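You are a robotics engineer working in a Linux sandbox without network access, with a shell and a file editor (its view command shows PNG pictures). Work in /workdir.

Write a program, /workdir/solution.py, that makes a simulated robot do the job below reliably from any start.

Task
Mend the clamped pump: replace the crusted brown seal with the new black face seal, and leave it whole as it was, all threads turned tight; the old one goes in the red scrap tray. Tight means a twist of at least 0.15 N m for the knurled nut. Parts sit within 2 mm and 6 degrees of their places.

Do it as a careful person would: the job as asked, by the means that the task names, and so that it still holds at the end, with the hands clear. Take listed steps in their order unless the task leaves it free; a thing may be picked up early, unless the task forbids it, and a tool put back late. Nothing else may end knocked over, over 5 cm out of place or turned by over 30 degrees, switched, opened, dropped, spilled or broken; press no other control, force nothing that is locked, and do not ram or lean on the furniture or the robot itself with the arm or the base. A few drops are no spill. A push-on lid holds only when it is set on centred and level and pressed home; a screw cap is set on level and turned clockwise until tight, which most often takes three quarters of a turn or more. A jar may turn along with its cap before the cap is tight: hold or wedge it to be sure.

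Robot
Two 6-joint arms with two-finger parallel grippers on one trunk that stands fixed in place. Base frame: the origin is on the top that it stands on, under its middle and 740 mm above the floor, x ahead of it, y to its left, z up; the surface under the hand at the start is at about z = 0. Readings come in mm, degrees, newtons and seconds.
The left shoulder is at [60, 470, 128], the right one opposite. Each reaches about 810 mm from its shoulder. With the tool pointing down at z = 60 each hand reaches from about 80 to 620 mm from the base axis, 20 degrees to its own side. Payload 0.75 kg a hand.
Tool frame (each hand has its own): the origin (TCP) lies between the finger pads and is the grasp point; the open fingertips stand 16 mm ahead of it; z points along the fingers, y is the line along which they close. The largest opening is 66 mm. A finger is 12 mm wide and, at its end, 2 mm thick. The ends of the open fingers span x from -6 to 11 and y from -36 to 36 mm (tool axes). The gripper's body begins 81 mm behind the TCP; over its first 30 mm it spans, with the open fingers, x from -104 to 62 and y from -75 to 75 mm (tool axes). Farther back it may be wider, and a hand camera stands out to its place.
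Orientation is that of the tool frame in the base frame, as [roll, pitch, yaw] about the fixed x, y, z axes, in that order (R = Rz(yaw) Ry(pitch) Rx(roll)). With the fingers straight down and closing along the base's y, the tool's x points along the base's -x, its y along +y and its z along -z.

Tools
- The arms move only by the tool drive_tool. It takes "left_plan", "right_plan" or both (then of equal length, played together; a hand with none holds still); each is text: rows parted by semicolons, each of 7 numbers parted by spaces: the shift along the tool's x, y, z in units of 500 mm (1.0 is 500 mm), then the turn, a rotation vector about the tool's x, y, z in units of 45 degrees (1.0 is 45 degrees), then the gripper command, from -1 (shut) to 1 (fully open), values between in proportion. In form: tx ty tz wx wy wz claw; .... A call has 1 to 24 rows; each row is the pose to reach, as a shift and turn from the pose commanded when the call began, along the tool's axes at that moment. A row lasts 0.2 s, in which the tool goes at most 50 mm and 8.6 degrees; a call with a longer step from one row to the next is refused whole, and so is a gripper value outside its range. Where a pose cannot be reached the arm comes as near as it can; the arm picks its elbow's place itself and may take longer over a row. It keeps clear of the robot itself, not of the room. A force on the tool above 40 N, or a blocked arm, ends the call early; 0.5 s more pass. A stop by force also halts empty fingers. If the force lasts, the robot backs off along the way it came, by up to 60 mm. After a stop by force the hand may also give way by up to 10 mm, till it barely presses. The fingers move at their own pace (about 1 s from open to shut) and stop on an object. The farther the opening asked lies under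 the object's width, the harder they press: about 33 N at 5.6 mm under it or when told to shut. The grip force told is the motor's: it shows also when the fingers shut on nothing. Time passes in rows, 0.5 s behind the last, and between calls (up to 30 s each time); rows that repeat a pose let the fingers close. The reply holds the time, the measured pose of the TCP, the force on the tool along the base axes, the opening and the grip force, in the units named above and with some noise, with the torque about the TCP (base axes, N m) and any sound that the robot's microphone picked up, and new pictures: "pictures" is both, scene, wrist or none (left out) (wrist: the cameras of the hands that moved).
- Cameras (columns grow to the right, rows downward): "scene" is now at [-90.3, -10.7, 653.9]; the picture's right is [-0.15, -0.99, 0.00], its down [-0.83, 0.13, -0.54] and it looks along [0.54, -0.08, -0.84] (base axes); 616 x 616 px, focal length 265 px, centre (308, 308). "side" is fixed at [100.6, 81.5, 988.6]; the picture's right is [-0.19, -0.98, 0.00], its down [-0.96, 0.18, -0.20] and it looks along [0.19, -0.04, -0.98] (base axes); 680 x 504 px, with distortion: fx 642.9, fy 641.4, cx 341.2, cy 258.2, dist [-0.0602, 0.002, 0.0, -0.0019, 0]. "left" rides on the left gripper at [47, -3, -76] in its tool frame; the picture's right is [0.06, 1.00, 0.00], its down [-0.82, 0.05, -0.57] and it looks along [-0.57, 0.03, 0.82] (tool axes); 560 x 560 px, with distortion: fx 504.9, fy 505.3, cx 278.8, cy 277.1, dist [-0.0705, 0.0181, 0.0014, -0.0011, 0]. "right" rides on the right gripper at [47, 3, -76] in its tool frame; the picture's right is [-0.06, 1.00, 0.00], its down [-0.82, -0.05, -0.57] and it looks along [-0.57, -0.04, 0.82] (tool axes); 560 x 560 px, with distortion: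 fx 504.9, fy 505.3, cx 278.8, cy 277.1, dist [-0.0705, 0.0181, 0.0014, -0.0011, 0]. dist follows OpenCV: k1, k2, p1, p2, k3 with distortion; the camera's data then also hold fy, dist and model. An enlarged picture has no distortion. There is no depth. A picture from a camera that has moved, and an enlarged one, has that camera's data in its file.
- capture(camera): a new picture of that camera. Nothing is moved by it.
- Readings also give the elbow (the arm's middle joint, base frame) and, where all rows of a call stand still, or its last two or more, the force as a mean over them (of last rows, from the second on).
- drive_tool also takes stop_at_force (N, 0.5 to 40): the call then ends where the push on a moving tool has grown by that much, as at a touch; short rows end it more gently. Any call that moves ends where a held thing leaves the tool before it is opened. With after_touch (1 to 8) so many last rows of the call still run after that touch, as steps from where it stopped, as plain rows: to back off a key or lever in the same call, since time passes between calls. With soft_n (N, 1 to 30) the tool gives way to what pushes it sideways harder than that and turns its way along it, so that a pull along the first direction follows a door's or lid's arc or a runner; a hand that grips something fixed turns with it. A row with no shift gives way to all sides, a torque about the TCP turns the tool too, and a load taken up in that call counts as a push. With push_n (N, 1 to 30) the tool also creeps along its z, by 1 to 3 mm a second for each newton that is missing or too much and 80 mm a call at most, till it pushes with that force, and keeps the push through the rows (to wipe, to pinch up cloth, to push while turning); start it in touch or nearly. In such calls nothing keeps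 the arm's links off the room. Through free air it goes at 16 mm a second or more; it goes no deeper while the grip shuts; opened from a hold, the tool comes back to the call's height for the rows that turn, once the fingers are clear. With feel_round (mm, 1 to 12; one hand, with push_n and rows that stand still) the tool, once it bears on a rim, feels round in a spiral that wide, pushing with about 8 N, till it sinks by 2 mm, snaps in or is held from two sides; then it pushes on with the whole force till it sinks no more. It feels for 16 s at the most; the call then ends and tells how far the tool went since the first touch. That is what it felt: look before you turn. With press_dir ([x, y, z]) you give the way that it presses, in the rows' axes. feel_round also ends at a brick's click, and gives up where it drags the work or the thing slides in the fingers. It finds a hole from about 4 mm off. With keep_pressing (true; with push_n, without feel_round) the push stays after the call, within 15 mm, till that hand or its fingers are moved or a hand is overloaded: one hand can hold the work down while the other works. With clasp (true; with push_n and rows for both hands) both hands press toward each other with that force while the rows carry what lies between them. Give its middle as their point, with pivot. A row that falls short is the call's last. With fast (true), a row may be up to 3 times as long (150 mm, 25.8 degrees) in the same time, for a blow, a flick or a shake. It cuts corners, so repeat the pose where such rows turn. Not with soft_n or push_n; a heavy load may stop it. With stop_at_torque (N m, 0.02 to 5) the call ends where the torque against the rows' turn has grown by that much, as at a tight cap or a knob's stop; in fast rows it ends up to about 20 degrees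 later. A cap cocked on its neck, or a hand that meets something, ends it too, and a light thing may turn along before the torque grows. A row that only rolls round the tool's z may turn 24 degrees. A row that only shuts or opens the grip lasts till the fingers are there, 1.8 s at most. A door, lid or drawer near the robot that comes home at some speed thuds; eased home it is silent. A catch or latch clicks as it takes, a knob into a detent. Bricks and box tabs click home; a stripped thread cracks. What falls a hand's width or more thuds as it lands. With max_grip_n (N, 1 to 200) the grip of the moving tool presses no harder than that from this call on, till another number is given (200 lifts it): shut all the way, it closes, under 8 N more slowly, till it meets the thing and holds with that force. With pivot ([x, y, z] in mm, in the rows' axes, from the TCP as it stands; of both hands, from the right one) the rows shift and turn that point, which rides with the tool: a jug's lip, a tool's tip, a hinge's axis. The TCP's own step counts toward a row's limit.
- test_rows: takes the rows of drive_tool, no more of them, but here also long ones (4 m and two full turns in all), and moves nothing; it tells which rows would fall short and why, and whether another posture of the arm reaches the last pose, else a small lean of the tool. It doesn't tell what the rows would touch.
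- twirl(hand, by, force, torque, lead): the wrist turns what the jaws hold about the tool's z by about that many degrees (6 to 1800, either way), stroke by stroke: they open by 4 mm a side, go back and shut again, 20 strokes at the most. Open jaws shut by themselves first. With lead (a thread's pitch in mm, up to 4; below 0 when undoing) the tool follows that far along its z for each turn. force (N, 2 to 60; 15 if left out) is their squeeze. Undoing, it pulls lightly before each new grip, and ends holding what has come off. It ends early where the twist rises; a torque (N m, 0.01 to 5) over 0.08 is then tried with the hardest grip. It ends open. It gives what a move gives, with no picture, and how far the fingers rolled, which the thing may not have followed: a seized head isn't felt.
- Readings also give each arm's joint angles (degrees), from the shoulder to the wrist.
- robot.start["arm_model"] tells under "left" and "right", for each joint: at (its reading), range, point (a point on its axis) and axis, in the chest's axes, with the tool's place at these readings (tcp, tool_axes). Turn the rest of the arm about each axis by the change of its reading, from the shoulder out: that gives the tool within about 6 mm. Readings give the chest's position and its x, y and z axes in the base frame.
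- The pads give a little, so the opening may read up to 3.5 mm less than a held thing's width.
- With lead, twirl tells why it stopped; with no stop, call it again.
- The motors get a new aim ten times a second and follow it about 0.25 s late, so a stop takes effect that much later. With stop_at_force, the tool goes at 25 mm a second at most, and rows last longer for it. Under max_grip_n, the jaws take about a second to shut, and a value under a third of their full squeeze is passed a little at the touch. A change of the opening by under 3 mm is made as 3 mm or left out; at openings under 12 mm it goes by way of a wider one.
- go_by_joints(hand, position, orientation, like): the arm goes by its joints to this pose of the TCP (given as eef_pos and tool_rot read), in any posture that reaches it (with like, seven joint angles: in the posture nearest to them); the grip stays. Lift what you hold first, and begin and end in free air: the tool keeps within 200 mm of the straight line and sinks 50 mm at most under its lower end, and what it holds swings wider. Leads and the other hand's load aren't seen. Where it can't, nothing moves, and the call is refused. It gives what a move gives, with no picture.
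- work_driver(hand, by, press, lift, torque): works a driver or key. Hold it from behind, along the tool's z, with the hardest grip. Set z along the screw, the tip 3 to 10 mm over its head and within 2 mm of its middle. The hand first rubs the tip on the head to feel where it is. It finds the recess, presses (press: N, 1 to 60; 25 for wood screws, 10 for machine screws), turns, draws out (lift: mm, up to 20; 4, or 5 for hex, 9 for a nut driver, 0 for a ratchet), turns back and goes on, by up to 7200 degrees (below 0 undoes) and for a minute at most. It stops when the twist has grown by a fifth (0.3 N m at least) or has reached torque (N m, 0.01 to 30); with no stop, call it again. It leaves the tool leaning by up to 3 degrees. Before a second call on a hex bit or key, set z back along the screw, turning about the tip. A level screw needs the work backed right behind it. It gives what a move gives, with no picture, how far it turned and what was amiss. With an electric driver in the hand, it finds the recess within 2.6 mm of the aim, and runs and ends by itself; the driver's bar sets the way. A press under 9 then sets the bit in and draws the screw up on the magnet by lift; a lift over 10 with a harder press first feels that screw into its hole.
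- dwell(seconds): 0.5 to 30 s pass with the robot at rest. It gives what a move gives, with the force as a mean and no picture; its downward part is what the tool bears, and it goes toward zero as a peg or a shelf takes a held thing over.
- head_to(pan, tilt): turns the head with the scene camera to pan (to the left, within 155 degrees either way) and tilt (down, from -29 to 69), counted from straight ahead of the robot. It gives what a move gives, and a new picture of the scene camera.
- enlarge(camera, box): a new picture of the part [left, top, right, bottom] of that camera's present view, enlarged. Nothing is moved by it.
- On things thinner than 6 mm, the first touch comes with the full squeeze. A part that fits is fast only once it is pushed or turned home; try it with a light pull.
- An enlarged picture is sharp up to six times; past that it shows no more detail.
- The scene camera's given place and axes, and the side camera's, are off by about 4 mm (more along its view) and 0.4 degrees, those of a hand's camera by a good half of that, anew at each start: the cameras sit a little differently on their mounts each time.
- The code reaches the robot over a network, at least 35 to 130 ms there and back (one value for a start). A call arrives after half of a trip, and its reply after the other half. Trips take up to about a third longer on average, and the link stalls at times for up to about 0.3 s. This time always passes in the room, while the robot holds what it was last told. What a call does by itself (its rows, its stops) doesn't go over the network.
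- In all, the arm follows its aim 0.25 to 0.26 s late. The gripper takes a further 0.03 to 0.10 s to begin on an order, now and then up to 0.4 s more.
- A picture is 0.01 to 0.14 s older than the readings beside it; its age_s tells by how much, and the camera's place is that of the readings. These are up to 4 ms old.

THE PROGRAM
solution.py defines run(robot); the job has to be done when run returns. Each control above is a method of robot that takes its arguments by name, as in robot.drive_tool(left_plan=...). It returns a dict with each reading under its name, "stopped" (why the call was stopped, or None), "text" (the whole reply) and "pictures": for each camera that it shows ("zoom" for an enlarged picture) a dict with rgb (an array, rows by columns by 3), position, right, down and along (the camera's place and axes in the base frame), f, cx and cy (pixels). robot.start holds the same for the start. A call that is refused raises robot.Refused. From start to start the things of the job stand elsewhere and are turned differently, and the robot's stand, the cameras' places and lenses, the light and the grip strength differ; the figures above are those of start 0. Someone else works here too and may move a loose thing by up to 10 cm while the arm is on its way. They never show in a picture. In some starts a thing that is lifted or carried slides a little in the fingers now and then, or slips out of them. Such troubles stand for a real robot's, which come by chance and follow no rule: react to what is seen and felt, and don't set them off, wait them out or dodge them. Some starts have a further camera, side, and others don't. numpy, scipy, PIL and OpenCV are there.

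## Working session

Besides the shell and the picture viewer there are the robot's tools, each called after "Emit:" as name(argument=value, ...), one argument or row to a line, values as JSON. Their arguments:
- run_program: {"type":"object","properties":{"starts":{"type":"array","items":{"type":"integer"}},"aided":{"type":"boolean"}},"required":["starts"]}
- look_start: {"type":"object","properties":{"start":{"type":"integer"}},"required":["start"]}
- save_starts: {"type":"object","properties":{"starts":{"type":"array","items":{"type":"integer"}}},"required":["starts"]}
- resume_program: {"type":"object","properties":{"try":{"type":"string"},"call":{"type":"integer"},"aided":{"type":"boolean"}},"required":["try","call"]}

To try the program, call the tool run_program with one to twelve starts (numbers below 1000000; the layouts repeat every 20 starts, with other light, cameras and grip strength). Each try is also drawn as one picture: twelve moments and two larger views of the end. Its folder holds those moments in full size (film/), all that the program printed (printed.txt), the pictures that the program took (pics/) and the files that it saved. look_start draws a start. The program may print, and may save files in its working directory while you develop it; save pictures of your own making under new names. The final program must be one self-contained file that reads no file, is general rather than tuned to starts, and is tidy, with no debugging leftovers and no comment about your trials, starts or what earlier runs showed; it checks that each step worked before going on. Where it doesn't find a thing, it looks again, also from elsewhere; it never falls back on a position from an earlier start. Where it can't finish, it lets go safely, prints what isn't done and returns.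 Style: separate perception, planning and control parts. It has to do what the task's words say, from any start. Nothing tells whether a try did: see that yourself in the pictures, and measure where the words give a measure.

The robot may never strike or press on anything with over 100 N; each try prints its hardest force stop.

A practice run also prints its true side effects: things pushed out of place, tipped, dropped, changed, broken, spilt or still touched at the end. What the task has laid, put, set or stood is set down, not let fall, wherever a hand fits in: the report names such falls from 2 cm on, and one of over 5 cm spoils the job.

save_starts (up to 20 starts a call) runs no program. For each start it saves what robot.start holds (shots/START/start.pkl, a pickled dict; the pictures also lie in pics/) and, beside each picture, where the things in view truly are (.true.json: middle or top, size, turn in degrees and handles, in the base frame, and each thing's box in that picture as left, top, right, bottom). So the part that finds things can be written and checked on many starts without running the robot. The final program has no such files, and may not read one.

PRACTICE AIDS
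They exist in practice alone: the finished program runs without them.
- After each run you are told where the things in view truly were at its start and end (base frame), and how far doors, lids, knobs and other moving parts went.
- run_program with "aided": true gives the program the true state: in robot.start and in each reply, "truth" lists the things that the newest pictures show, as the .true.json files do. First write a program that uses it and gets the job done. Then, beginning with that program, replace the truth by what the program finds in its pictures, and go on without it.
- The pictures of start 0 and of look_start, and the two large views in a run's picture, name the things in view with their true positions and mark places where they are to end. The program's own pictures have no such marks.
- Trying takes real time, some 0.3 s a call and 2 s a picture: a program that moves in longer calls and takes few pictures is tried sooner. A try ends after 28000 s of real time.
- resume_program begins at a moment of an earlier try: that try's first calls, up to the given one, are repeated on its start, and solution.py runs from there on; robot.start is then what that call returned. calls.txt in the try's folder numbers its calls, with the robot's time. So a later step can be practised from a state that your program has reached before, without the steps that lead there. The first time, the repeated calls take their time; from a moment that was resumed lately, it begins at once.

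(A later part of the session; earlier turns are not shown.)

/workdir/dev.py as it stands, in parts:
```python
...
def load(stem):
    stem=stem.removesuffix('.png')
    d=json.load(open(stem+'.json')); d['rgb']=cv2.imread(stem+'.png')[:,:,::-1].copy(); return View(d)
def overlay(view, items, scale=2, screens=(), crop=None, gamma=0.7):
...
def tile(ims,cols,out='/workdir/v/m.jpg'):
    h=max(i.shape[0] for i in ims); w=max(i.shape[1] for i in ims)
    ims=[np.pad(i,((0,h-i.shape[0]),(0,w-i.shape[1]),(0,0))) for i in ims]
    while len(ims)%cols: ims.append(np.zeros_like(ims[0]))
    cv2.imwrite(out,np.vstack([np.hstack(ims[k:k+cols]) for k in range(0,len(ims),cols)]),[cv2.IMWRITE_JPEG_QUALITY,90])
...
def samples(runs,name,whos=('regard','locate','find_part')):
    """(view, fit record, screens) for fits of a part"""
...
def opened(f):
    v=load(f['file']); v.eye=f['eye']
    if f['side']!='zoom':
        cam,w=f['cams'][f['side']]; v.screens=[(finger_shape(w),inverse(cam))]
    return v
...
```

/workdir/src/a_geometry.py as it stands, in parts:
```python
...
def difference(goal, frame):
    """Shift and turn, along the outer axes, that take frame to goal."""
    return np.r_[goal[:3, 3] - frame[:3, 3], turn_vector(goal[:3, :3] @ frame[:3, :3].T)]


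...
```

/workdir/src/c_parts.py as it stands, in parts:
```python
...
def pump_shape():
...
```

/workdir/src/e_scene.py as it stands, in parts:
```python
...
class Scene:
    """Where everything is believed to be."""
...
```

```bash
cd /workdir; cat lg3.py devtail.py devlog.py dev.py pic.py; ls runs/023_start50; grep -n "gauge\|locate" runs/023_start50/notes.txt | head -5
```

```text
import sys; from dev import *
from g_arm import *
from devlog import brief
d=glob.glob('runs/'+sys.argv[1]+'*')[0]; start,log=pickle.load(open(d+'/log.pkl','rb'))
for i in range(int(sys.argv[2]),min(len(log),int(sys.argv[3]))+1):
    n,k,r=log[i-1]
    side='left' if ('left_plan' in k or k.get('hand')=='left' or k.get('camera')=='left') else 'right'
    s=''
    if side+'_plan' in k:
        rows=np.array([[float(x) for x in row.split()] for row in k[side+'_plan'].split(';')]); s=f"{len(rows)}r {(rows[-1,:3]*500).round(1)}"
    if n in('capture','enlarge'):
        print(i,n[:3],[(t['centre'],t['yaw'],t['tilt']) for t in r.get('truth') or [] if t['name'] in ('knurled nut','pump housing') and t['centre'][2]>50]); continue
    if len(sys.argv)>4 and r[side+'_grasp_force']<5: continue
    print(i,n[:5],s,r[side+'_eef_pos'],'j6',r[side+'_joint angles'][-1],'F',r[side+'_force'],'T',r[side+'_wrist_torque'][2],'w',r[side+'_gripper_width'],brief(r)[:50])


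# ---------------- dev logging
import sys, pickle, time, traceback
sys.path.insert(0, '/workdir')
from devlog import Log, brief
np.set_printoptions(precision=2, suppress=True, linewidth=200)
_D = {'fits': []}
def note(*a):
    r = _D['robot']; print(r.n(), round(_D['job'].watch.link.readings.get('clock', 0)), *a, file=_D['file'], flush=True)
def _wrap(cls, name, after=None, before=None):
    f = getattr(cls, name)
    def g(*a, **k):
        if before: before(*a, **k)
        r = f(*a, **k)
        if after: after(r, *a, **k)
        return r
    setattr(cls, name, g)
def _pic(r, link, *a, **k): r.n = _D['robot'].n()
_wrap(Link, 'picture', _pic)
def _call(r, link, c, **k):
    b = brief(r) if c not in ('capture', 'enlarge', 'head_to') else ''
    if b.strip(): note('   TEXT', c, b[:200])
_wrap(Link, 'call', _call)
_match = match
def match(view, shape, guesses, radius, slack, others=()):
    f = _match(view, shape, guesses, radius, slack, others)
    name = {id(NUT.shape): 'nut', id(HOUSING.shape): 'housing', id(IMPELLER.shape): 'impeller', id(OLD_SEAL.shape): 'old', id(NEW_SEAL.shape): 'new', id(TRAY): 'tray'}.get(id(shape), 'body' if len(shape.cylinders) > 6 else 'open')
    who = sys._getframe(1).f_code.co_name
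    _D['fits'].append(dict(n=getattr(view, 'n', -1), name=name, who=who, frame=f.frame, share=f.share, count=f.count, eye=view.eye.copy(), guess=guesses[0],
                           screens=[(len(s.points), fr) for s, fr in view.screens], state=[(p.name, p.mounted, p.lost, p.frame) for p in _D['job'].scene.parts], pump=_D['job'].scene.pump,
                           cams={s: (a.camera, a.width()) for s, a in _D['job'].hands.arms.items()}))
    note('     ', who, name, round(f.share, 2), f.count, difference(view.eye @ f.frame, guesses[0]))
    return f
def _step(job, step):
    note('STEP', getattr(step, 'func', step).__name__, [getattr(a, 'name', a) for a in getattr(step, 'args', ())])
_wrap(Job, 'persist', before=_step)
_wrap(Trouble, '__init__', before=lambda s, m='': note('TROUBLE', m))
def _plan(t, pl, part, *a, **k):
    if t.side: note(' plan', part.name, t.side, round(t.cost, 1), 'final' if t.final else 'relay', 'from', part.frame[:3, 3], 'to', t.goal[:3, 3], 'az', round(wrap(yaw_of(part.frame @ t.grasp) - 180)), round(wrap(yaw_of(t.goal @ t.grasp) - 180)), 'tilt', round(math.degrees(math.asin(t.grasp[2, 0]))))
_wrap(Planner, 'to_table', _plan); _wrap(Planner, 'to_place', _plan)
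_wrap(Watch, 'check_fingers', lambda f, w, arm: note('  fingers', arm.side, round(f.share, 2), difference(arm.camera @ f.frame, np.eye(4))))
_wrap(Arm, 'lower', lambda h, arm, goal: note('  lower', round(h, 1), difference(arm.pose(), goal), arm.reading('force')))
_wrap(Arm, 'press', lambda s, arm, force: force > 2 and note('  press', force, arm.pose()[:3, 3], round(180 - tilt_of(arm.pose()), 1), arm.reading('force')))
_wrap(Arm, 'grip', lambda w, arm, opening, force=200: opening == 0 and note('  grip', w, arm.reading('grasp_force'), round(arm.rolled())))
_wrap(Arm, 'twist', lambda t, arm: note('  twist', round(t, 2), round(arm.rolled()), arm.width()))
_wrap(Watch, 'regard', lambda v, w, arm: note('  held', arm.part.name, arm.held[:3, 3], 'tilt', round(tilt_of(arm.pose() @ arm.held), 1), 'w', arm.width()))
_wrap(Wrench, 'gauge', lambda h, w, roll: note('  gauge', round(h, 2)))
_wrap(Hands, 'travel', lambda r, h, arm, goal, *a: note('  at', arm.side, goal[:3, 3].round(), difference(arm.pose(), goal)[:3].round(1)))
_wrap(Hands, 'calibrate', lambda r, h, arm: note('  errors', arm.side, arm.chain.errors))
_init = Job.__init__
def _job(self, robot): _init(self, robot); _D['job'] = self
Job.__init__ = _job
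_run = run
def run(robot):
    _D['robot'] = robot = Log(robot); _D['file'] = open('notes.txt', 'w'); t = time.time()
    try: _run(robot)
    finally:
        robot.save(); pickle.dump(_D['fits'], open('fits.pkl', 'wb')); print('real', round(time.time() - t), 'cpu', round(time.process_time()), 'calls', robot.n())
import pickle,sys,os,time
class Log:
    """records every call; dev only"""
    def __init__(s, robot, base=0):
        s.r=robot; s.start=robot.start; s.Refused=robot.Refused; s.log=[]; s.base=base; s.truth=robot.start.get('truth'); s.pics=0
    def __getattr__(s,n):
        if n.startswith('__'): raise AttributeError(n)
        f=getattr(s.r,n)
        def g(**k):
            r=f(**k)
            if r.get('truth'): s.truth=r['truth']
            s.log.append((n,k,{a:b for a,b in r.items() if a!='pictures'}))
            return r
        return g
    def n(s): return s.base+len(s.log)
    def save(s): pickle.dump((s.start,s.log),open('log.pkl','wb'))
    def find(s,name): return [t for t in s.truth if t['name']==name]
def brief(r):
    skip=('stops so far','left_','right_','chest','head pan','clock','left joints allow','right joints allow')
    return ' | '.join(l for l in r['text'].split('\n') if not l.startswith(skip))
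import sys,json,pickle,glob,os,time
sys.path.insert(0,'/workdir/src')
from d_fitting import *
np.set_printoptions(precision=2, suppress=True, linewidth=170)
def load(stem):
    stem=stem.removesuffix('.png')
    d=json.load(open(stem+'.json')); d['rgb']=cv2.imread(stem+'.png')[:,:,::-1].copy(); return View(d)
def overlay(view, items, scale=2, screens=(), crop=None, gamma=0.7):
    im=(255*(view.rgb[:,:,::-1]/255.)**gamma).astype(np.uint8)
    im=cv2.resize(im,None,fx=scale,fy=scale,interpolation=cv2.INTER_CUBIC)
    for shape,frame in items:
        pts,px,n=visible_edges(view,shape,frame,screens)
        if len(px)==0: continue
        off,st=view.crossings(px,n,3); hit=((abs(off)<1.3)&(st>0.2)).any(1)
        for p,h in zip(px,hit):
            q=((p+0.5)*scale-0.5)*16
            cv2.circle(im,(int(q[0]),int(q[1])),14,(0,255,0) if h else (0,0,255),-1,cv2.LINE_AA,4)
    if crop is not None: im=im[crop[1]*scale:crop[3]*scale,crop[0]*scale:crop[2]*scale]
    return im
def tile(ims,cols,out='/workdir/v/m.jpg'):
    h=max(i.shape[0] for i in ims); w=max(i.shape[1] for i in ims)
    ims=[np.pad(i,((0,h-i.shape[0]),(0,w-i.shape[1]),(0,0))) for i in ims]
    while len(ims)%cols: ims.append(np.zeros_like(ims[0]))
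    cv2.imwrite(out,np.vstack([np.hstack(ims[k:k+cols]) for k in range(0,len(ims),cols)]),[cv2.IMWRITE_JPEG_QUALITY,90])
def bundle(build, params, views, frames, free, reaches=(6,4,3,3), slack=[30]*3+[10]*3, screens=None, psig=3.0):
    """refine shape parameters + poses. build(params)->Shape or list per view"""
    params=dict(params); p0=dict(params); frames=list(frames)
    for reach in reaches:
        shape=build(params)
        H=np.eye(len(free))/psig**2; g=np.array([p0[k]-params[k] for k in free])/psig**2
        alts=[]
        for k in free:
            alts.append(build({**params,k:params[k]+1e-3}))
        shares=[]
        for i,v in enumerate(views):
            sc=screens[i] if screens else ()
            sh=shape[i] if isinstance(shape,list) else shape
            sl=slack[i] if isinstance(slack[0],(list,np.ndarray)) else slack
            f=refine(v,sh,frames[i],sl,sc,reaches=(reach,reach)); frames[i]=f.frame; shares.append(f.share)
            eye=inverse(frames[i])[:3,3]; allp,_=sh.edges(eye)
            pts,px,n=visible_edges(v,sh,frames[i],sc)
            if len(pts)<8: continue
            idx=np.array([np.argmin(((allp-p)**2).sum(1)) for p in pts])
            off,st=v.crossings(px,n,reach); w=st*np.exp(-0.5*(off/(reach*0.4))**2); w/=w.sum(1,keepdims=True)+0.25
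            W=w.sum(1); r=(w*off).sum(1)/np.maximum(W,1e-9)
            Jp=edge_jacobian(v,frames[i],pts,n); Jq=np.zeros((len(pts),len(free)))
            for j,a in enumerate(alts):
                ap,_=(a[i] if isinstance(a,list) else a).edges(eye)
                if len(ap)!=len(allp): continue
                Jq[:,j]=((v.project(apply(frames[i],ap[idx]))-px)*n).sum(1)/1e-3
            A=Jp.T@(W[:,None]*Jp)+np.diag(1/np.array(sl,float)**2); B=Jp.T@(W[:,None]*Jq); Ai=np.linalg.inv(A)
            H+=Jq.T@(W[:,None]*Jq)-B.T@Ai@B; g+=Jq.T@(W*r)-B.T@Ai@(Jp.T@(W*r))
        d=np.linalg.solve(H,g)
        for k,x in zip(free,d): params[k]+=x
    sd=np.sqrt(np.diag(np.linalg.inv(H)))
    print('shares',np.array(shares)); print(' '.join(f'{k}={params[k]:.2f}({s:.2f})' for k,s in zip(free,sd)))
    return params,frames
def runpics(run):
    d=glob.glob(f'/workdir/runs/{run}*')[0] if not os.path.isdir(str(run)) else run
    files=sorted((f for f in glob.glob(d+'/pics/*.png') if not os.path.basename(f).startswith('000')),key=lambda f:int(os.path.basename(f).split('_')[0]))
    calls=[int(l.split()[0]) for l in open(d+'/calls.txt') if l.split()[-1] in('capture','enlarge','head_to')]
    return dict(zip(calls[len(calls)-len(files):],files))
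def samples(runs,name,whos=('regard','locate','find_part')):
    """(view, fit record, screens) for fits of a part"""
    out=[]
    for d in sorted(sum([glob.glob('/workdir/runs/'+a+'*') for a in runs],[])):
        P=runpics(d); seen=set()
        for f in pickle.load(open(d+'/fits.pkl','rb')):
            if f['name']==name and f['who'] in whos and f['n'] not in seen and f['n'] in P:
                seen.add(f['n']); f['file']=P[f['n']]; f['side']=P[f['n']].split('_')[-1][:-4]; f['run']=d; out.append(f)
    return out
def opened(f):
    v=load(f['file']); v.eye=f['eye']
    if f['side']!='zoom':
        cam,w=f['cams'][f['side']]; v.screens=[(finger_shape(w),inverse(cam))]
    return v
def zoomed(v,shape,frame,size=420,dots=True):
    px=v.project(apply(frame,shape.skin)); c=(px.min(0)+px.max(0))/2; h=int(np.ptp(px,axis=0).max()*0.6); sc=max(1,round(size/(2*h)))
    x0,y0=np.clip((c-h).astype(int),0,np.maximum(v.size-2*h,0))
    im=overlay(v,[(shape,frame)] if dots else [],sc,v.screens,(x0,y0,x0+2*h,y0+2*h))
    return cv2.resize(im,(size,size),interpolation=cv2.INTER_AREA)
import sys; from dev import *
p=runpics(sys.argv[1]); ims=[]
for c in sys.argv[2:]:
    im=cv2.imread(p[int(c)]); im=cv2.resize(im,None,fx=560/max(im.shape),fy=560/max(im.shape),interpolation=cv2.INTER_AREA); cv2.putText(im,c,(5,20),0,0.7,(0,0,255),2); ims.append(im)
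tile(ims,min(3,len(ims)))
calls.txt
film
film.png
fits.pkl
log.pkl
notes.txt
pics
printed.txt
solution.py
18:22 37       locate nut 0.9 122 [ 0.11 -0.11 -0.52  0.35  0.93  0.26]
20:24 40       locate nut 0.87 118 [-0.04  0.13 -0.75 -1.63 -0.68 -0.13]
21:24 40   gauge -0.75
24:30 52       locate nut 0.93 126 [-0.13 -0.05  0.27 -2.16 -0.29 -0.03]
25:30 52   gauge 0.27
```

```bash
cd /workdir; cat > ga.py <<'E'
import sys,glob,re,pickle
for d in sorted(glob.glob('runs/'+sys.argv[1]+'*')):
    start,log=pickle.load(open(d+'/log.pkl','rb'))
    out=[]
    for l in open(d+'/notes.txt'):
        if 'STEP' in l and ('nut' in l and 'put_on' not in l): out.append('\n   '+l.split('STEP')[1].strip()[:32])
        if ' gauge ' in l:
            out.append(l.split()[-1])
    print(d,' '.join(out))
E
python3 ga.py 023 | cut -c1-140 | head -90; python3 - <<'E'
import pickle
s,log=pickle.load(open('/workdir/runs/023_start50/log.pkl','rb'))
for n,k,r in log[18:24]:
    if r.get('truth'): print([t for t in r['truth'] if 'nut' in t['name']]); break
E
```

```text
runs/023_start48 
   take_off ['left nut']
runs/023_start49 
   take_off ['left nut'] -0.47 0.14 0.59 1.49 2.44 2.9 3.47 4.24 4.24 
   take_off ['right nut'] -0.99 -0.08 0.68 1.77 2.48 3.2 3.9 4.35 
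   do_up ['left nut', 0.17] 4.39 4.06 3.17 2.63 1.84 1.18 0.46 -0.24 
   do_up ['right nut', 0.17] 4.37 2.28 1.39 0.65 
   do_up ['left nut', 0.28] -1.6 
   do_up ['right nut', 0.28] 1.0
runs/023_start50 
   take_off ['left nut'] -0.75 0.27 0.35 1.33 2.55 2.92 3.88 4.28 
   take_off ['right nut'] -0.69 0.49 1.38 1.71 2.69 3.32 4.26 4.66 
   do_up ['left nut', 0.17] 5.53 4.92 3.94 3.45 2.4 1.87 1.39 0.47 
   do_up ['right nut', 0.17] 3.48 2.69 1.73 0.62 0.38 -0.18 
   do_up ['left nut', 0.28] 0.61 
   do_up ['right nut', 0.28] 0.38 -0.23
runs/023_start51 
   take_off ['left nut'] -0.34 0.53 1.14 1.98 2.61 3.29 4.08 4.76 
   take_off ['right nut'] -0.74 -0.18 0.67 1.71 2.41 3.09 3.96 4.46 
   do_up ['left nut', 0.17] 4.4 4.3 3.5 2.98 2.1 1.54 0.95 0.19 
   do_up ['right nut', 0.17] 2.84 2.28 1.32 0.27 0.32 0.13 
   do_up ['left nut', 0.28] -0.19 
   do_up ['right nut', 0.28] -0.29 -0.12 0.56
runs/023_start52 
   take_off ['left nut'] -0.46 0.09 0.84 1.73 2.35 3.4 4.06 4.8 
   take_off ['right nut'] -1.71 0.53 1.16 1.74 2.41 3.09 3.97 4.33 
   do_up ['left nut', 0.17] 4.7 4.26 3.47 3.13 2.21 1.71 1.04 -0.08 
   do_up ['right nut', 0.17] 2.75 1.89 1.12 0.43 0.24 
   do_up ['left nut', 0.28] -0.41 
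   do_up ['right nut', 0.28] 0.54
runs/023_start53 
   take_off ['left nut'] -0.07 0.5 1.39 2.23 2.92 3.57 4.3 5.05 
   take_off ['right nut'] -0.55 0.12 1.13 1.68 2.8 3.53 4.4 4.69 
   do_up ['left nut', 0.17] 4.76 4.29 3.8 2.97 2.57 1.46 0.92 0.71 
   do_up ['right nut', 0.17] 2.41 1.43 0.69 0.36 
   do_up ['left nut', 0.28] -0.36 
   do_up ['right nut', 0.28] 0.87
runs/023_start54 
   take_off ['left nut'] -1.6 0.14 0.3 0.88 1.82 2.73 3.14 3.86 3.68 
   take_off ['right nut'] -1.22 0.15 0.54 1.37 1.99 3.05 3.57 5.08 4.15 
   do_up ['left nut', 0.17] 5.35 4.75 4.06 3.4 2.59 1.78 1.28 0.66 
   do_up ['right nut', 0.17] 3.54 2.68 2.15 1.29 0.71 0.21 0.36 
   do_up ['left nut', 0.28] 0.3 
   do_up ['right nut', 0.28] 0.12
runs/023_start55 
   take_off ['left nut'] 0.21 0.39 1.37 2.08 2.54 3.4 4.1 4.74 
   take_off ['right nut'] -0.51 0.59 1.37 1.87 2.9 3.52 4.11 4.73 
   do_up ['left nut', 0.17] 5.21 4.74 3.83 3.35 2.18 1.86 1.39 0.47 
   do_up ['right nut', 0.17] 3.51 2.63 2.04 1.25 1.27 
   do_up ['left nut', 0.28] -0.87 
   do_up ['right nut', 0.28] 1.18 0.8
runs/023_start56 
   take_off ['left nut'] -1.42 -0.13 0.36 1.07 2.09 2.71 3.03 3.17 3.94 3.74 
   take_off ['right nut'] -0.77 0.65 1.23 1.84 2.68 3.37 4.02 4.73 
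   do_up ['left nut', 0.17] 4.51 4.45 3.26 2.86 2.01 1.21 0.59 -0.24 
   do_up ['right nut', 0.17] 3.64 2.66 2.27 1.28 0.61 0.12 
   do_up ['left nut', 0.28] -0.01 
   do_up ['right nut', 0.28] -0.0
runs/023_start57 
   take_off ['left nut'] -1.38 -0.34 0.58 1.63 2.01 3.59 4.12 4.41 
   take_off ['right nut'] -1.81 0.06 0.82 1.81 3.14 3.5 4.26 4.75 
   do_up ['left nut', 0.17] 5.47 4.57 4.18 3.26 2.63 2.01 1.42 0.44
runs/023_start58 
   take_off ['left nut'] -0.77 0.11 1.05 1.44 2.52 3.16 4.0 4.49 
   take_off ['right nut'] -0.94 0.08 0.89 1.73 2.15 2.7 3.38 3.95 4.26 
   do_up ['left nut', 0.17] 4.4 4.51 3.65 3.16 2.36 1.61 0.67 -0.11 
   do_up ['right nut', 0.17]
runs/023_start59 
   take_off ['left nut'] -1.38 -0.33 0.81 1.1 2.34 3.22 3.6 4.25 
   take_off ['right nut'] -0.94 0.42 1.12 1.65 2.91 3.95 4.41 
   do_up ['left nut', 0.17] 5.53 4.68 4.18 3.56 2.67 1.79 1.15 0.84 
   do_up ['right nut', 0.17] 2.6 2.08 1.65 0.92 
   do_up ['left nut', 0.28] -0.04 
   do_up ['right nut', 0.28] 0.06
[{'name': 'knurled nut', 'centre': [185.0, 46.0, 118.0], 'size': [22.0, 22.0, 12.0], 'yaw': -90.0, 'tilt': 0, 'foot_top_z': [112.0, 124.0]}, {'name': 'knurled nut', 'centre': [185.0, -46.0, 118.0], 'size': [22.0, 22.0, 12.0], 'yaw': -90.0, 'tilt': 0, 'foot_top_z': [112.0, 124.0]}]
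```

```bash
cd /workdir; for s in 49 50 53; do a=$(grep -n "STEP do_up \['left nut', 0.17" runs/023_start$s/notes.txt | cut -d: -f2 | cut -d' ' -f1); python3 lg3.py 023_start$s $a 2000 g | grep "cap\|enl" | awk '{$1="";print}' | uniq -c | cut -c1-170; echo; done; grep -h "twist" runs/023_start50/notes.txt | awk '{printf "%s:%s ",$5,$4}' | fold -w 200
```

```text
      3  cap [([322.0, 149.0, 105.0], -90.0, 0), ([335.0, 196.0, 123.0], -175.0, 0)]
      1  cap [([322.0, 149.0, 105.0], -90.0, 0), ([335.0, 196.0, 123.0], -126.0, 0)]
      1  cap [([322.0, 149.0, 105.0], -90.0, 0), ([335.0, 196.0, 122.0], -81.0, 0)]
      1  cap [([322.0, 149.0, 105.0], -90.0, 0), ([335.0, 196.0, 121.0], -37.0, 0)]
      1  cap [([322.0, 149.0, 105.0], -90.0, 0), ([335.0, 196.0, 120.0], 8.0, 0)]
      1  cap [([322.0, 149.0, 105.0], -90.0, 0), ([335.0, 196.0, 120.0], 63.0, 0)]
      1  cap [([322.0, 149.0, 105.0], -90.0, 0), ([335.0, 196.0, 119.0], 124.0, 0)]
      1  cap [([322.0, 150.0, 105.0], -90.0, 0), ([335.0, 196.0, 118.0], -168.0, 0)]
      2  enl [([322.0, 151.0, 106.0], -90.0, 2), ([335.0, 196.0, 118.0], -67.0, 0)]
      3  cap [([322.0, 151.0, 106.0], -90.0, 2), ([335.0, 196.0, 118.0], -67.0, 0)]
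      1  cap [([322.0, 151.0, 106.0], -90.0, 2), ([335.0, 196.0, 118.0], -67.0, 0), ([335.0, 106.0, 140.0], -122.0, 3)]
      2  cap [([322.0, 151.0, 106.0], -90.0, 2), ([335.0, 196.0, 118.0], -67.0, 0), ([335.0, 105.0, 133.0], -122.0, 3)]
      3  cap [([322.0, 151.0, 106.0], -90.0, 2), ([335.0, 196.0, 118.0], -67.0, 0), ([335.0, 104.0, 123.0], -124.0, 0)]
      1  cap [([322.0, 151.0, 106.0], -90.0, 2), ([335.0, 196.0, 118.0], -67.0, 0), ([335.0, 104.0, 123.0], -71.0, 0)]
      1  cap [([322.0, 151.0, 106.0], -90.0, 2), ([335.0, 196.0, 118.0], -67.0, 0), ([335.0, 104.0, 122.0], -18.0, 0)]
      1  cap [([322.0, 150.0, 106.0], -90.0, 2), ([335.0, 196.0, 118.0], -66.0, 0), ([335.0, 104.0, 121.0], 55.0, 0)]
      2  cap [([322.0, 150.0, 106.0], -90.0, 2), ([335.0, 196.0, 118.0], -66.0, 0), ([335.0, 104.0, 121.0], -45.0, 0)]
      2  cap [([322.0, 150.0, 106.0], -90.0, 2), ([335.0, 196.0, 118.0], -68.0, 0), ([335.0, 104.0, 121.0], -45.0, 0)]
      2  enl [([322.0, 150.0, 106.0], -90.0, 2), ([335.0, 196.0, 118.0], -67.0, 0), ([335.0, 104.0, 121.0], 171.0, 0)]

      3  cap [([172.0, 0.0, 105.0], -90.0, 0), ([185.0, 46.0, 123.0], -127.0, 0)]
      1  cap [([172.0, 0.0, 105.0], -90.0, 0), ([185.0, 46.0, 123.0], -73.0, 0)]
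      1  cap [([172.0, 0.0, 105.0], -90.0, 0), ([185.0, 46.0, 122.0], -23.0, 0)]
      1  cap [([172.0, 0.0, 105.0], -90.0, 0), ([185.0, 46.0, 121.0], 22.0, 0)]
      1  cap [([172.0, 0.0, 105.0], -90.0, 0), ([185.0, 46.0, 121.0], 67.0, 0)]
      1  cap [([172.0, 0.0, 105.0], -90.0, 0), ([185.0, 46.0, 120.0], 118.0, 0)]
      1  cap [([172.0, 0.0, 105.0], -90.0, 0), ([185.0, 46.0, 119.0], 178.0, 0)]
      1  cap [([172.0, 0.0, 105.0], -90.0, 0), ([185.0, 46.0, 119.0], -120.0, 0)]
      2  enl [([171.0, 0.0, 106.0], -90.0, 2), ([185.0, 46.0, 118.0], 40.0, 0)]
      3  cap [([171.0, 0.0, 106.0], -90.0, 2), ([185.0, 46.0, 118.0], 40.0, 0)]
      1  cap [([171.0, 0.0, 106.0], -90.0, 2), ([185.0, 46.0, 118.0], 40.0, 0), ([185.0, -45.0, 141.0], -102.0, 1)]
      1  cap [([171.0, 0.0, 106.0], -90.0, 2), ([185.0, 46.0, 118.0], 40.0, 0), ([185.0, -46.0, 133.0], -102.0, 1)]
      1  cap [([171.0, 0.0, 106.0], -90.0, 2), ([185.0, 46.0, 118.0], 40.0, 0), ([185.0, -45.0, 133.0], -102.0, 1)]
      3  cap [([171.0, 0.0, 106.0], -90.0, 2), ([185.0, 46.0, 118.0], 40.0, 0), ([185.0, -46.0, 123.0], -94.0, 0)]
      1  cap [([171.0, 0.0, 106.0], -90.0, 2), ([185.0, 46.0, 118.0], 40.0, 0), ([185.0, -46.0, 123.0], -43.0, 0)]
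      1  cap [([171.0, 0.0, 106.0], -90.0, 2), ([185.0, 46.0, 118.0], 40.0, 0), ([185.0, -46.0, 122.0], 7.0, 0)]
      1  cap [([171.0, 0.0, 106.0], -90.0, 2), ([185.0, 46.0, 118.0], 40.0, 0), ([185.0, -46.0, 121.0], 68.0, 0)]
      1  cap [([171.0, 0.0, 106.0], -90.0, 2), ([185.0, 46.0, 118.0], 40.0, 0), ([185.0, -46.0, 121.0], 132.0, 0)]
      1  cap [([171.0, 0.0, 105.0], -90.0, 1), ([185.0, 46.0, 118.0], 40.0, 0), ([185.0, -46.0, 120.0], -173.0, 0)]
      2  cap [([171.0, 0.0, 105.0], -90.0, 1), ([185.0, 46.0, 118.0], 41.0, 0), ([185.0, -46.0, 120.0], 57.0, 0)]
      2  cap [([171.0, 0.0, 105.0], -90.0, 1), ([185.0, 46.0, 118.0], 40.0, 0), ([185.0, -46.0, 120.0], 57.0, 0)]
      1  cap [([171.0, 0.0, 105.0], -90.0, 0), ([185.0, 46.0, 118.0], 40.0, 1), ([185.0, -46.0, 119.0], 140.0, 0)]
      2  enl [([171.0, 0.0, 105.0], -90.0, 0), ([185.0, 46.0, 118.0], 40.0, 0), ([185.0, -46.0, 119.0], 125.0, 0)]

      3  cap [([272.0, 49.0, 105.0], -90.0, 0), ([285.0, 96.0, 123.0], -154.0, 0)]
      1  cap [([272.0, 49.0, 105.0], -90.0, 0), ([285.0, 96.0, 123.0], -100.0, 0)]
      1  cap [([272.0, 49.0, 105.0], -90.0, 0), ([285.0, 96.0, 122.0], -51.0, 0)]
      1  cap [([272.0, 49.0, 105.0], -90.0, 0), ([285.0, 96.0, 121.0], -5.0, 0)]
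      1  cap [([272.0, 49.0, 105.0], -90.0, 0), ([285.0, 96.0, 121.0], 42.0, 0)]
      1  cap [([272.0, 49.0, 105.0], -90.0, 0), ([285.0, 96.0, 120.0], 88.0, 0)]
      1  cap [([272.0, 49.0, 105.0], -90.0, 0), ([285.0, 96.0, 119.0], 144.0, 0)]
      1  cap [([272.0, 50.0, 105.0], -90.0, 0), ([285.0, 96.0, 118.0], -155.0, 0)]
      2  enl [([272.0, 50.0, 106.0], -90.0, 2), ([285.0, 96.0, 118.0], -50.0, 0)]
      3  cap [([272.0, 50.0, 106.0], -90.0, 2), ([285.0, 96.0, 118.0], -50.0, 0)]
      1  cap [([272.0, 50.0, 106.0], -90.0, 2), ([285.0, 96.0, 118.0], -50.0, 0), ([285.0, 3.0, 136.0], -147.0, 0)]
      1  cap [([272.0, 50.0, 106.0], -90.0, 2), ([285.0, 96.0, 118.0], -50.0, 0), ([286.0, 4.0, 135.0], -148.0, 1)]
      1  cap [([272.0, 50.0, 106.0], -90.0, 2), ([285.0, 96.0, 118.0], -50.0, 0), ([285.0, 5.0, 134.0], -147.0, 2)]
      3  cap [([272.0, 50.0, 106.0], -90.0, 2), ([285.0, 96.0, 118.0], -50.0, 0), ([285.0, 4.0, 123.0], -142.0, 0)]
      1  cap [([272.0, 50.0, 106.0], -90.0, 2), ([285.0, 96.0, 118.0], -50.0, 0), ([285.0, 4.0, 123.0], -102.0, 0)]
      1  cap [([272.0, 50.0, 106.0], -90.0, 2), ([285.0, 96.0, 118.0], -50.0, 0), ([285.0, 4.0, 122.0], -50.0, 0)]
      1  cap [([271.0, 50.0, 106.0], -90.0, 2), ([285.0, 96.0, 118.0], -50.0, 0), ([285.0, 4.0, 121.0], 13.0, 0)]
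      2  cap [([271.0, 50.0, 106.0], -90.0, 2), ([285.0, 96.0, 118.0], -50.0, 0), ([285.0, 4.0, 121.0], -28.0, 0)]
      2  cap [([271.0, 50.0, 106.0], -90.0, 2), ([285.0, 96.0, 118.0], -53.0, 0), ([285.0, 4.0, 121.0], -28.0, 0)]
      2  enl [([271.0, 50.0, 106.0], -90.0, 2), ([285.0, 96.0, 118.0], -53.0, 0), ([285.0, 4.0, 121.0], 130.0, 0)]

-135:0.05 -115:0.05 -94:0.03 -74:0.04 -54:0.07 -35:0.01 -14:0.05 5:0.06 25:0.05 45:0.06 66:0.02 85:0.04 106:0.05 126:0.04 145:0.09 -135:0.06 -115:0.03 -95:0.06 -75:0.06 -55:0.02 -35:0.05 -15:0.0 5:0.0
3 25:0.06 45:0.04 65:0.09 85:0.05 105:0.01 125:0.04 145:0.01 -135:0.04 -115:0.03 -95:0.04 -75:0.04 -55:0.03 -35:0.07 -15:0.03 5:0.07 25:0.06 45:0.17 -135:0.07 -115:0.01 -95:0.04 -74:0.04 -55:0.08 -35:
0.06 -15:0.03 5:0.06 25:0.02 45:0.03 65:0.04 85:0.04 105:0.03 126:0.01 146:0.02 -135:0.01 -115:0.03 -95:0.02 -74:0.05 -55:0.09 -34:0.05 -15:0.05 6:0.08 26:0.03 45:0.06 65:0.08 85:0.07 105:0.1 125:0.09
 146:0.08 -135:0.08 -115:0.12 -95:0.05 -75:0.11 -55:0.12 -35:0.12 -15:0.12 5:0.14 13:0.17 21:0.15 29:0.14 49:0.11 69:0.08 89:0.09 109:0.12 129:0.03 149:0.13 -135:0.15 -127:0.08 -107:0.13 -87:0.15 -79:
0.13 -59:0.16 -51:0.11 -31:0.14 -23:0.18 -147:0.1 -139:0.08 -132:0.43 -146:0.02 -139:0.17 -131:0.13 -123:0.12 -115:0.14 -107:0.12 -99:0.17 -91:0.14 -83:0.19 -75:0.2 -67:0.16 -59:0.17 -51:0.15 -43:0.16
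 -35:0.16 -27:0.16 -19:0.15 -11:0.16 -3:0.18 5:0.17 13:0.19 21:0.2 29:0.19 37:0.22 45:0.25 53:0.18 61:0.23 69:0.2 77:0.26 85:0.25 93:0.23 101:0.21 109:0.24 117:0.21 125:0.28 133:0.24 141:0.26 -148:0.2
 -139:0.01 -132:0.16 -124:0.21 -116:0.3 
```

```bash
cd /workdir; for s in 49 50 53; do python3 lg3.py 023_start$s 18 165 g | grep "cap\|enl" | awk '{$1="";print}' | uniq -c | cut -c1-170; echo; done
```

```text
      5  cap [([322.0, 150.0, 105.0], -90.0, 0), ([335.0, 196.0, 118.0], -90.0, 0), ([335.0, 104.0, 118.0], -90.0, 0)]
      1  cap [([322.0, 150.0, 105.0], -90.0, 0), ([335.0, 196.0, 119.0], -140.0, 0), ([335.0, 104.0, 118.0], -90.0, 0)]
      1  cap [([322.0, 150.0, 105.0], -90.0, 0), ([335.0, 196.0, 120.0], 170.0, 0), ([335.0, 104.0, 118.0], -90.0, 0)]
      1  cap [([322.0, 150.0, 105.0], -90.0, 0), ([335.0, 196.0, 121.0], 120.0, 0), ([335.0, 104.0, 118.0], -90.0, 0)]
      1  cap [([322.0, 150.0, 105.0], -90.0, 0), ([335.0, 196.0, 121.0], 69.0, 0), ([335.0, 104.0, 118.0], -90.0, 0)]
      1  cap [([322.0, 150.0, 105.0], -90.0, 0), ([335.0, 196.0, 122.0], 18.0, 0), ([335.0, 104.0, 118.0], -90.0, 0)]
      1  cap [([322.0, 150.0, 105.0], -90.0, 0), ([335.0, 196.0, 123.0], -34.0, 0), ([335.0, 104.0, 118.0], -90.0, 0)]
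      1  cap [([322.0, 150.0, 105.0], -90.0, 0), ([335.0, 196.0, 123.0], -88.0, 0), ([335.0, 104.0, 118.0], -90.0, 0)]
      1  cap [([322.0, 150.0, 105.0], -90.0, 0), ([335.0, 196.0, 123.0], -139.0, 0), ([335.0, 104.0, 118.0], -90.0, 0)]
      2  enl [([322.0, 150.0, 105.0], -90.0, 0), ([335.0, 196.0, 123.0], 176.0, 0), ([335.0, 104.0, 118.0], -90.0, 0)]
      2  cap [([322.0, 150.0, 105.0], -90.0, 0), ([335.0, 196.0, 123.0], 176.0, 0), ([335.0, 104.0, 118.0], -90.0, 0)]
      1  cap [([322.0, 150.0, 105.0], -90.0, 0), ([334.0, 196.0, 142.0], 178.0, 0), ([335.0, 104.0, 118.0], -90.0, 0)]
      4  cap [([322.0, 150.0, 105.0], -90.0, 0), ([335.0, 104.0, 118.0], -90.0, 0)]
      1  cap [([322.0, 150.0, 105.0], -90.0, 0), ([335.0, 104.0, 119.0], -143.0, 0)]
      1  cap [([322.0, 150.0, 105.0], -90.0, 0), ([335.0, 104.0, 120.0], 169.0, 0)]
      1  cap [([322.0, 150.0, 105.0], -90.0, 0), ([335.0, 104.0, 121.0], 123.0, 0)]
      1  cap [([322.0, 150.0, 105.0], -90.0, 0), ([335.0, 104.0, 121.0], 76.0, 0)]
      1  cap [([322.0, 150.0, 105.0], -90.0, 0), ([335.0, 104.0, 122.0], 30.0, 0)]
      1  cap [([322.0, 150.0, 105.0], -90.0, 0), ([335.0, 104.0, 123.0], -20.0, 0)]
      1  cap [([322.0, 150.0, 105.0], -90.0, 0), ([335.0, 104.0, 123.0], -71.0, 0)]
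      2  enl [([322.0, 150.0, 105.0], -90.0, 0), ([335.0, 104.0, 123.0], -122.0, 0)]

      4  cap [([172.0, 0.0, 105.0], -90.0, 0), ([185.0, 46.0, 118.0], -90.0, 0), ([185.0, -46.0, 118.0], -90.0, 0)]
      1  cap [([172.0, 0.0, 105.0], -90.0, 0), ([185.0, 46.0, 119.0], -140.0, 0), ([185.0, -46.0, 118.0], -90.0, 0)]
      1  cap [([172.0, 0.0, 105.0], -90.0, 0), ([185.0, 46.0, 120.0], 169.0, 0), ([185.0, -46.0, 118.0], -90.0, 0)]
      1  cap [([172.0, 0.0, 105.0], -90.0, 0), ([185.0, 46.0, 121.0], 117.0, 0), ([185.0, -46.0, 118.0], -90.0, 0)]
      1  cap [([172.0, 0.0, 105.0], -90.0, 0), ([185.0, 46.0, 121.0], 60.0, 0), ([185.0, -46.0, 118.0], -90.0, 0)]
      1  cap [([172.0, 0.0, 105.0], -90.0, 0), ([185.0, 46.0, 122.0], 10.0, 0), ([185.0, -46.0, 118.0], -90.0, 0)]
      1  cap [([172.0, 0.0, 105.0], -90.0, 0), ([185.0, 46.0, 123.0], -37.0, 0), ([185.0, -46.0, 118.0], -90.0, 0)]
      1  cap [([172.0, 0.0, 105.0], -90.0, 0), ([185.0, 46.0, 123.0], -85.0, 0), ([185.0, -46.0, 118.0], -90.0, 0)]
      2  enl [([172.0, 0.0, 105.0], -90.0, 0), ([185.0, 46.0, 123.0], -135.0, 0), ([185.0, -46.0, 118.0], -90.0, 0)]
      2  cap [([172.0, 0.0, 105.0], -90.0, 0), ([185.0, 46.0, 123.0], -135.0, 0), ([185.0, -46.0, 118.0], -90.0, 0)]
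      1  cap [([172.0, 0.0, 105.0], -90.0, 0), ([185.0, 46.0, 140.0], -135.0, 0), ([185.0, -46.0, 118.0], -90.0, 0)]
      8  cap [([172.0, 0.0, 105.0], -90.0, 0), ([185.0, -46.0, 118.0], -90.0, 0)]
      1  cap [([172.0, 0.0, 105.0], -90.0, 0), ([185.0, -46.0, 119.0], -149.0, 0)]
      1  cap [([172.0, 0.0, 105.0], -90.0, 0), ([185.0, -46.0, 120.0], 161.0, 0)]
      1  cap [([172.0, 0.0, 105.0], -90.0, 0), ([185.0, -46.0, 121.0], 115.0, 0)]
      1  cap [([172.0, 0.0, 105.0], -90.0, 0), ([185.0, -46.0, 121.0], 69.0, 0)]
      1  cap [([172.0, 0.0, 105.0], -90.0, 0), ([185.0, -46.0, 122.0], 24.0, 0)]
      1  cap [([172.0, 0.0, 105.0], -90.0, 0), ([185.0, -46.0, 123.0], -21.0, 0)]
      1  cap [([172.0, 0.0, 105.0], -90.0, 0), ([185.0, -46.0, 123.0], -66.0, 0)]
      2  enl [([172.0, 0.0, 105.0], -90.0, 0), ([185.0, -46.0, 123.0], -116.0, 0)]
      1  cap [([172.0, 0.0, 105.0], -90.0, 0), ([185.0, -46.0, 123.0], -116.0, 0)]

      3  cap [([272.0, 50.0, 105.0], -90.0, 0), ([285.0, 96.0, 118.0], -90.0, 0), ([285.0, 4.0, 118.0], -90.0, 0)]
      1  cap [([272.0, 50.0, 105.0], -90.0, 0), ([285.0, 96.0, 119.0], -146.0, 0), ([285.0, 4.0, 118.0], -90.0, 0)]
      1  cap [([272.0, 50.0, 105.0], -90.0, 0), ([285.0, 96.0, 120.0], 163.0, 0), ([285.0, 4.0, 118.0], -90.0, 0)]
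      1  cap [([272.0, 50.0, 105.0], -90.0, 0), ([285.0, 96.0, 121.0], 118.0, 0), ([285.0, 4.0, 118.0], -90.0, 0)]
      1  cap [([272.0, 50.0, 105.0], -90.0, 0), ([285.0, 96.0, 121.0], 66.0, 0), ([285.0, 4.0, 118.0], -90.0, 0)]
      1  cap [([272.0, 50.0, 105.0], -90.0, 0), ([285.0, 96.0, 122.0], 15.0, 0), ([285.0, 4.0, 118.0], -90.0, 0)]
      1  cap [([272.0, 50.0, 105.0], -90.0, 0), ([285.0, 96.0, 123.0], -37.0, 0), ([285.0, 4.0, 118.0], -90.0, 0)]
      1  cap [([272.0, 50.0, 105.0], -90.0, 0), ([285.0, 96.0, 123.0], -102.0, 0), ([285.0, 4.0, 118.0], -90.0, 0)]
      2  enl [([272.0, 50.0, 105.0], -90.0, 0), ([285.0, 96.0, 123.0], -152.0, 0), ([285.0, 4.0, 118.0], -90.0, 0)]
      2  cap [([272.0, 50.0, 105.0], -90.0, 0), ([285.0, 96.0, 123.0], -152.0, 0), ([285.0, 4.0, 118.0], -90.0, 0)]
      1  cap [([272.0, 50.0, 105.0], -90.0, 0), ([286.0, 96.0, 141.0], -152.0, 0), ([285.0, 4.0, 118.0], -90.0, 0)]
      4  cap [([272.0, 50.0, 105.0], -90.0, 0), ([285.0, 4.0, 118.0], -90.0, 0)]
      1  cap [([272.0, 50.0, 105.0], -90.0, 0), ([285.0, 4.0, 119.0], -143.0, 0)]
      1  cap [([272.0, 50.0, 105.0], -90.0, 0), ([285.0, 4.0, 120.0], 161.0, 0)]
      1  cap [([272.0, 50.0, 105.0], -90.0, 0), ([285.0, 4.0, 121.0], 112.0, 0)]
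      1  cap [([272.0, 50.0, 105.0], -90.0, 0), ([285.0, 4.0, 121.0], 68.0, 0)]
      1  cap [([272.0, 50.0, 105.0], -90.0, 0), ([285.0, 4.0, 122.0], 23.0, 0)]
      1  cap [([272.0, 50.0, 105.0], -90.0, 0), ([285.0, 4.0, 123.0], -22.0, 0)]
      1  cap [([272.0, 50.0, 105.0], -90.0, 0), ([285.0, 4.0, 123.0], -68.0, 0)]
```

```bash
cd /workdir; head -40 runs/023_start48/notes.txt | cut -c1-150; grep -h errors runs/02[0-3]*/notes.txt | cut -c1-110 | head -50; cat > t8.py <<'E'
import sys; from dev import *
from h_watch import *
ims=[]
sc=Scene()
for f in samples(['023_start48','023_start59'],'body',('fix',))[:3]:
    v=opened(f); print(f['n'],f['share'],difference(v.eye@f['frame'],f['guess']))
    ims.append(overlay(v,[(sc.pump_shape(),f['frame'])],1,v.screens))
tile(ims,3)
E
python3 t8.py
```

```text
0 0 STEP begin []
4 5   at left [260. 380. 291.] [ 0.2 -0.1  0.2]
5 8   at right [ 260. -380.  291.] [ 0.2 -0.5  0.4]
8 8       find_pump body 0.81 828 [-0.2  -0.37  0.86 -0.06 -0.2   3.78]
9 8       find_part new 0.86 173 [ 0.35 -0.02  0.12 -0.04 -0.12  0.  ]
9 8 STEP take_off ['left nut']
10 13   at left [260. 380. 291.] [-0.2 -0.2 -0.7]
12 14   fingers left 0.91 [ 0.67 -0.7   0.18  0.17 -0.18  0.1 ]
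13 16   at left [260. 380. 291.] [-0.1 -0.2 -0.3]
15 16   fingers left 0.95 [ 0.67 -0.71  0.12  0.2  -0.14  0.13]
16 20   at left [260. 380. 291.] [0.4 0.5 0.2]
18 20   fingers left 0.99 [ 0.69 -0.7   0.09  0.18 -0.17  0.1 ]
19 25   at left [288. 152. 210.] [-1.4  0.1 -1.1]
20 25       fix body 0.47 225 [-15.86   4.33   1.36  -0.82   1.51  16.44]
20 25 TROUBLE the left hand doesn't make out the pump
21 29   at left [260. 380. 291.] [0.4 0.4 0.7]
23 30   fingers left 0.93 [-0.02  0.03  0.12  0.02 -0.09  0.04]
24 32   at left [260. 380. 291.] [-0.1  0.3  0.2]
26 33   fingers left 0.96 [-0.02  0.01  0.04  0.06 -0.05  0.09]
27 38   at left [288. 152. 210.] [-0.1 -1.2 -0.2]
28 38       fix body 0.44 186 [-16.62   4.49   1.62  -0.89   1.71  15.64]
28 38 TROUBLE the left hand doesn't make out the pump
29 43   at left [260. 380. 291.] [-1.1  0.6 -0.2]
31 44   fingers left 0.96 [ 0.01  0.02  0.04  0.02 -0.02  0.02]
32 46   at left [260. 380. 291.] [-0.1  0.1  0.5]
34 46   fingers left 0.95 [-0.   -0.   -0.03  0.03 -0.    0.04]
35 50   at left [288. 152. 210.] [-0.4 -0.1 -0.2]
36 50       fix body 0.49 249 [-16.11   5.08   4.07  -0.74   1.5   16.59]
36 50 TROUBLE the left hand doesn't make out the pump
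37 54   at left [260. 380. 291.] [0.8 1.2 0.4]
39 56   fingers left 0.92 [-0.    0.    0.03 -0.02 -0.02 -0.03]
40 57   at left [260. 380. 291.] [-0.   0.4 -0.3]
42 58   fingers left 0.94 [-0.01 -0.01 -0.02  0.02  0.01  0.03]
43 61   at left [260. 380. 291.] [ 0.2 -1.   0.3]
45 62   fingers left 1.0 [ 0.01 -0.   -0.07 -0.01 -0.01 -0.04]
47 70   at left [288. 152. 210.] [-0.1  0.3  0.5]
48 70       fix body 0.46 201 [-20.2    4.66   4.53  -0.4    2.96  15.02]
48 70 TROUBLE the left hand doesn't make out the pump
50 77   at left [260. 380. 291.] [-0.6 -0.1 -0.1]
52 78   fingers left 0.94 [-0.    0.01  0.07 -0.01 -0.01 -0.02]
19 29   errors left [-0.6  -0.02 -0.24  1.68 -0.2  -0.92  5.22  4.93  0.59]
253 439   errors right [-0.02  0.2   0.12 -0.96  0.64 -3.1   5.27  6.2   0.65]
25 35   errors left [  0.95  -0.39   0.07  -1.79  -3.12  -0.12 -10.62   2.61  -1.6 ]
132 217   errors right [ 0.4  -0.05  0.04  0.46 -1.76 -2.53 -4.16  2.65  0.82]
19 30   errors left [ 0.12  0.03  0.01 -0.45  0.46 -0.85  2.56  4.8  -0.5 ]
129 225   errors right [ 1.8   0.21  0.05 -5.61 -0.66  1.54 -0.53  7.79  0.83]
19 28   errors left [ 0.07 -0.1   0.01  0.56 -1.95 -1.21 -9.23  2.35 -0.66]
235 401   errors right [ 0.04 -0.65  0.6   2.22 -1.15  3.7  -0.88 -0.9   0.88]
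19 26   errors left [ 0.95  0.07 -0.08 -1.98 -1.25 -2.08 -1.09  1.53  0.33]
22 32   errors right [ 0.6   0.05 -0.14 -1.02 -2.61 -7.66 -6.43  0.22 -0.1 ]
111 192   errors left [ 1.56  0.35 -0.55 -4.68 -0.13 -0.16 -0.99  0.13 -0.65]
19 30   errors left [-0.2   0.13 -0.08  0.92  1.85 -0.8   5.32  1.71 -0.96]
113 199   errors right [ 0.33  0.1  -0.51 -1.31  1.31 -0.31  2.24 -0.74  0.96]
19 29   errors left [-0.26 -0.05  0.16  1.25  0.34 -1.13 -0.02  3.03 -0.44]
263 441   errors right [ 0.38  0.47 -0.23 -2.71  1.88 -1.82  1.04  5.49  0.37]
19 30   errors left [-0.49 -0.06 -0.    3.16  0.76  3.48  8.58  3.84 -0.61]
127 225   errors right [-0.54  0.1   0.35 -0.83  1.9  -0.9   4.53  4.37 -2.61]
22 33   errors left [ 0.07 -0.02  0.07 -0.14  0.87  1.87 12.79  8.33  1.32]
20 32   errors left [-0.43  0.09  0.11  0.37  1.47 -0.75  7.13  1.73 -0.53]
107 192   errors right [-0.07  0.35 -0.44 -0.08  2.26 -1.29  8.79 -1.03  0.33]
19 30   errors left [-0.38  0.04 -0.46  1.66  0.   -0.89  0.59  4.08  0.35]
264 468   errors right [ 0.08  0.12  0.49 -1.17  0.29 -2.73  0.1   3.39  1.77]
19 29   errors left [ 0.28  0.1  -0.   -0.66  0.62  0.96 -3.65 -3.15 -0.21]
109 192   errors right [ 1.25  0.08  0.61 -3.73 -0.58  0.94 -6.8   1.81  0.28]
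19 30   errors left [ 0.08  0.04 -0.53  0.85  0.76  2.91  3.66  4.2   0.75]
255 447   errors right [ 0.93  0.45 -0.33 -5.03  1.43  2.17 -0.33  8.16  1.27]
19 26   errors left [-0.25 -0.29 -0.29  1.42 -0.5   0.13 -0.16 -1.35 -1.84]
254 435   errors right [-0.85 -0.36  0.32  2.35  0.75 -0.27  3.22 -3.71  0.77]
20 30   errors left [ 0.81 -0.05  0.44 -1.84 -2.01  1.66 -7.92 -0.82 -0.59]
245 413   errors right [ 0.22  0.12  0.79 -1.21 -1.73  1.99 -8.35  2.97  2.54]
19 30   errors left [-0.21  0.18 -0.02  0.46  0.66 -1.58  2.92 -3.08  0.51]
119 214   errors right [ 0.25  0.13 -0.2  -0.6   2.09 -0.12  6.39 -3.38 -0.15]
19 28   errors left [ 0.6  -0.18  0.33 -1.98 -0.7   1.14 -5.85 -0.47 -0.01]
232 404   errors right [ 0.65  0.01 -0.   -1.39 -0.18  0.64 -4.99  1.96  0.08]
19 26   errors right [ 0.41 -0.24  0.27 -0.96  1.16 -2.96 11.55  0.05  0.73]
87 154   errors left [ 0.59  0.65 -0.28 -4.41 -0.14  3.01  0.1  -3.3  -0.45]
27 39   errors left [-2.08 -0.65  1.27  4.35 -1.03 -2.58  0.12 -0.4   6.1 ]
244 408   errors right [ 0.36 -0.14 -0.34 -0.2  -1.98  0.33 -1.56 -0.98 -1.04]
20 0.4726890756302521 [-15.86   4.33   1.36  -0.82   1.51  16.44]
28 0.44285714285714284 [-16.62   4.49   1.62  -0.89   1.71  15.64]
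36 0.49306930693069306 [-16.11   5.08   4.07  -0.74   1.5   16.59]
```

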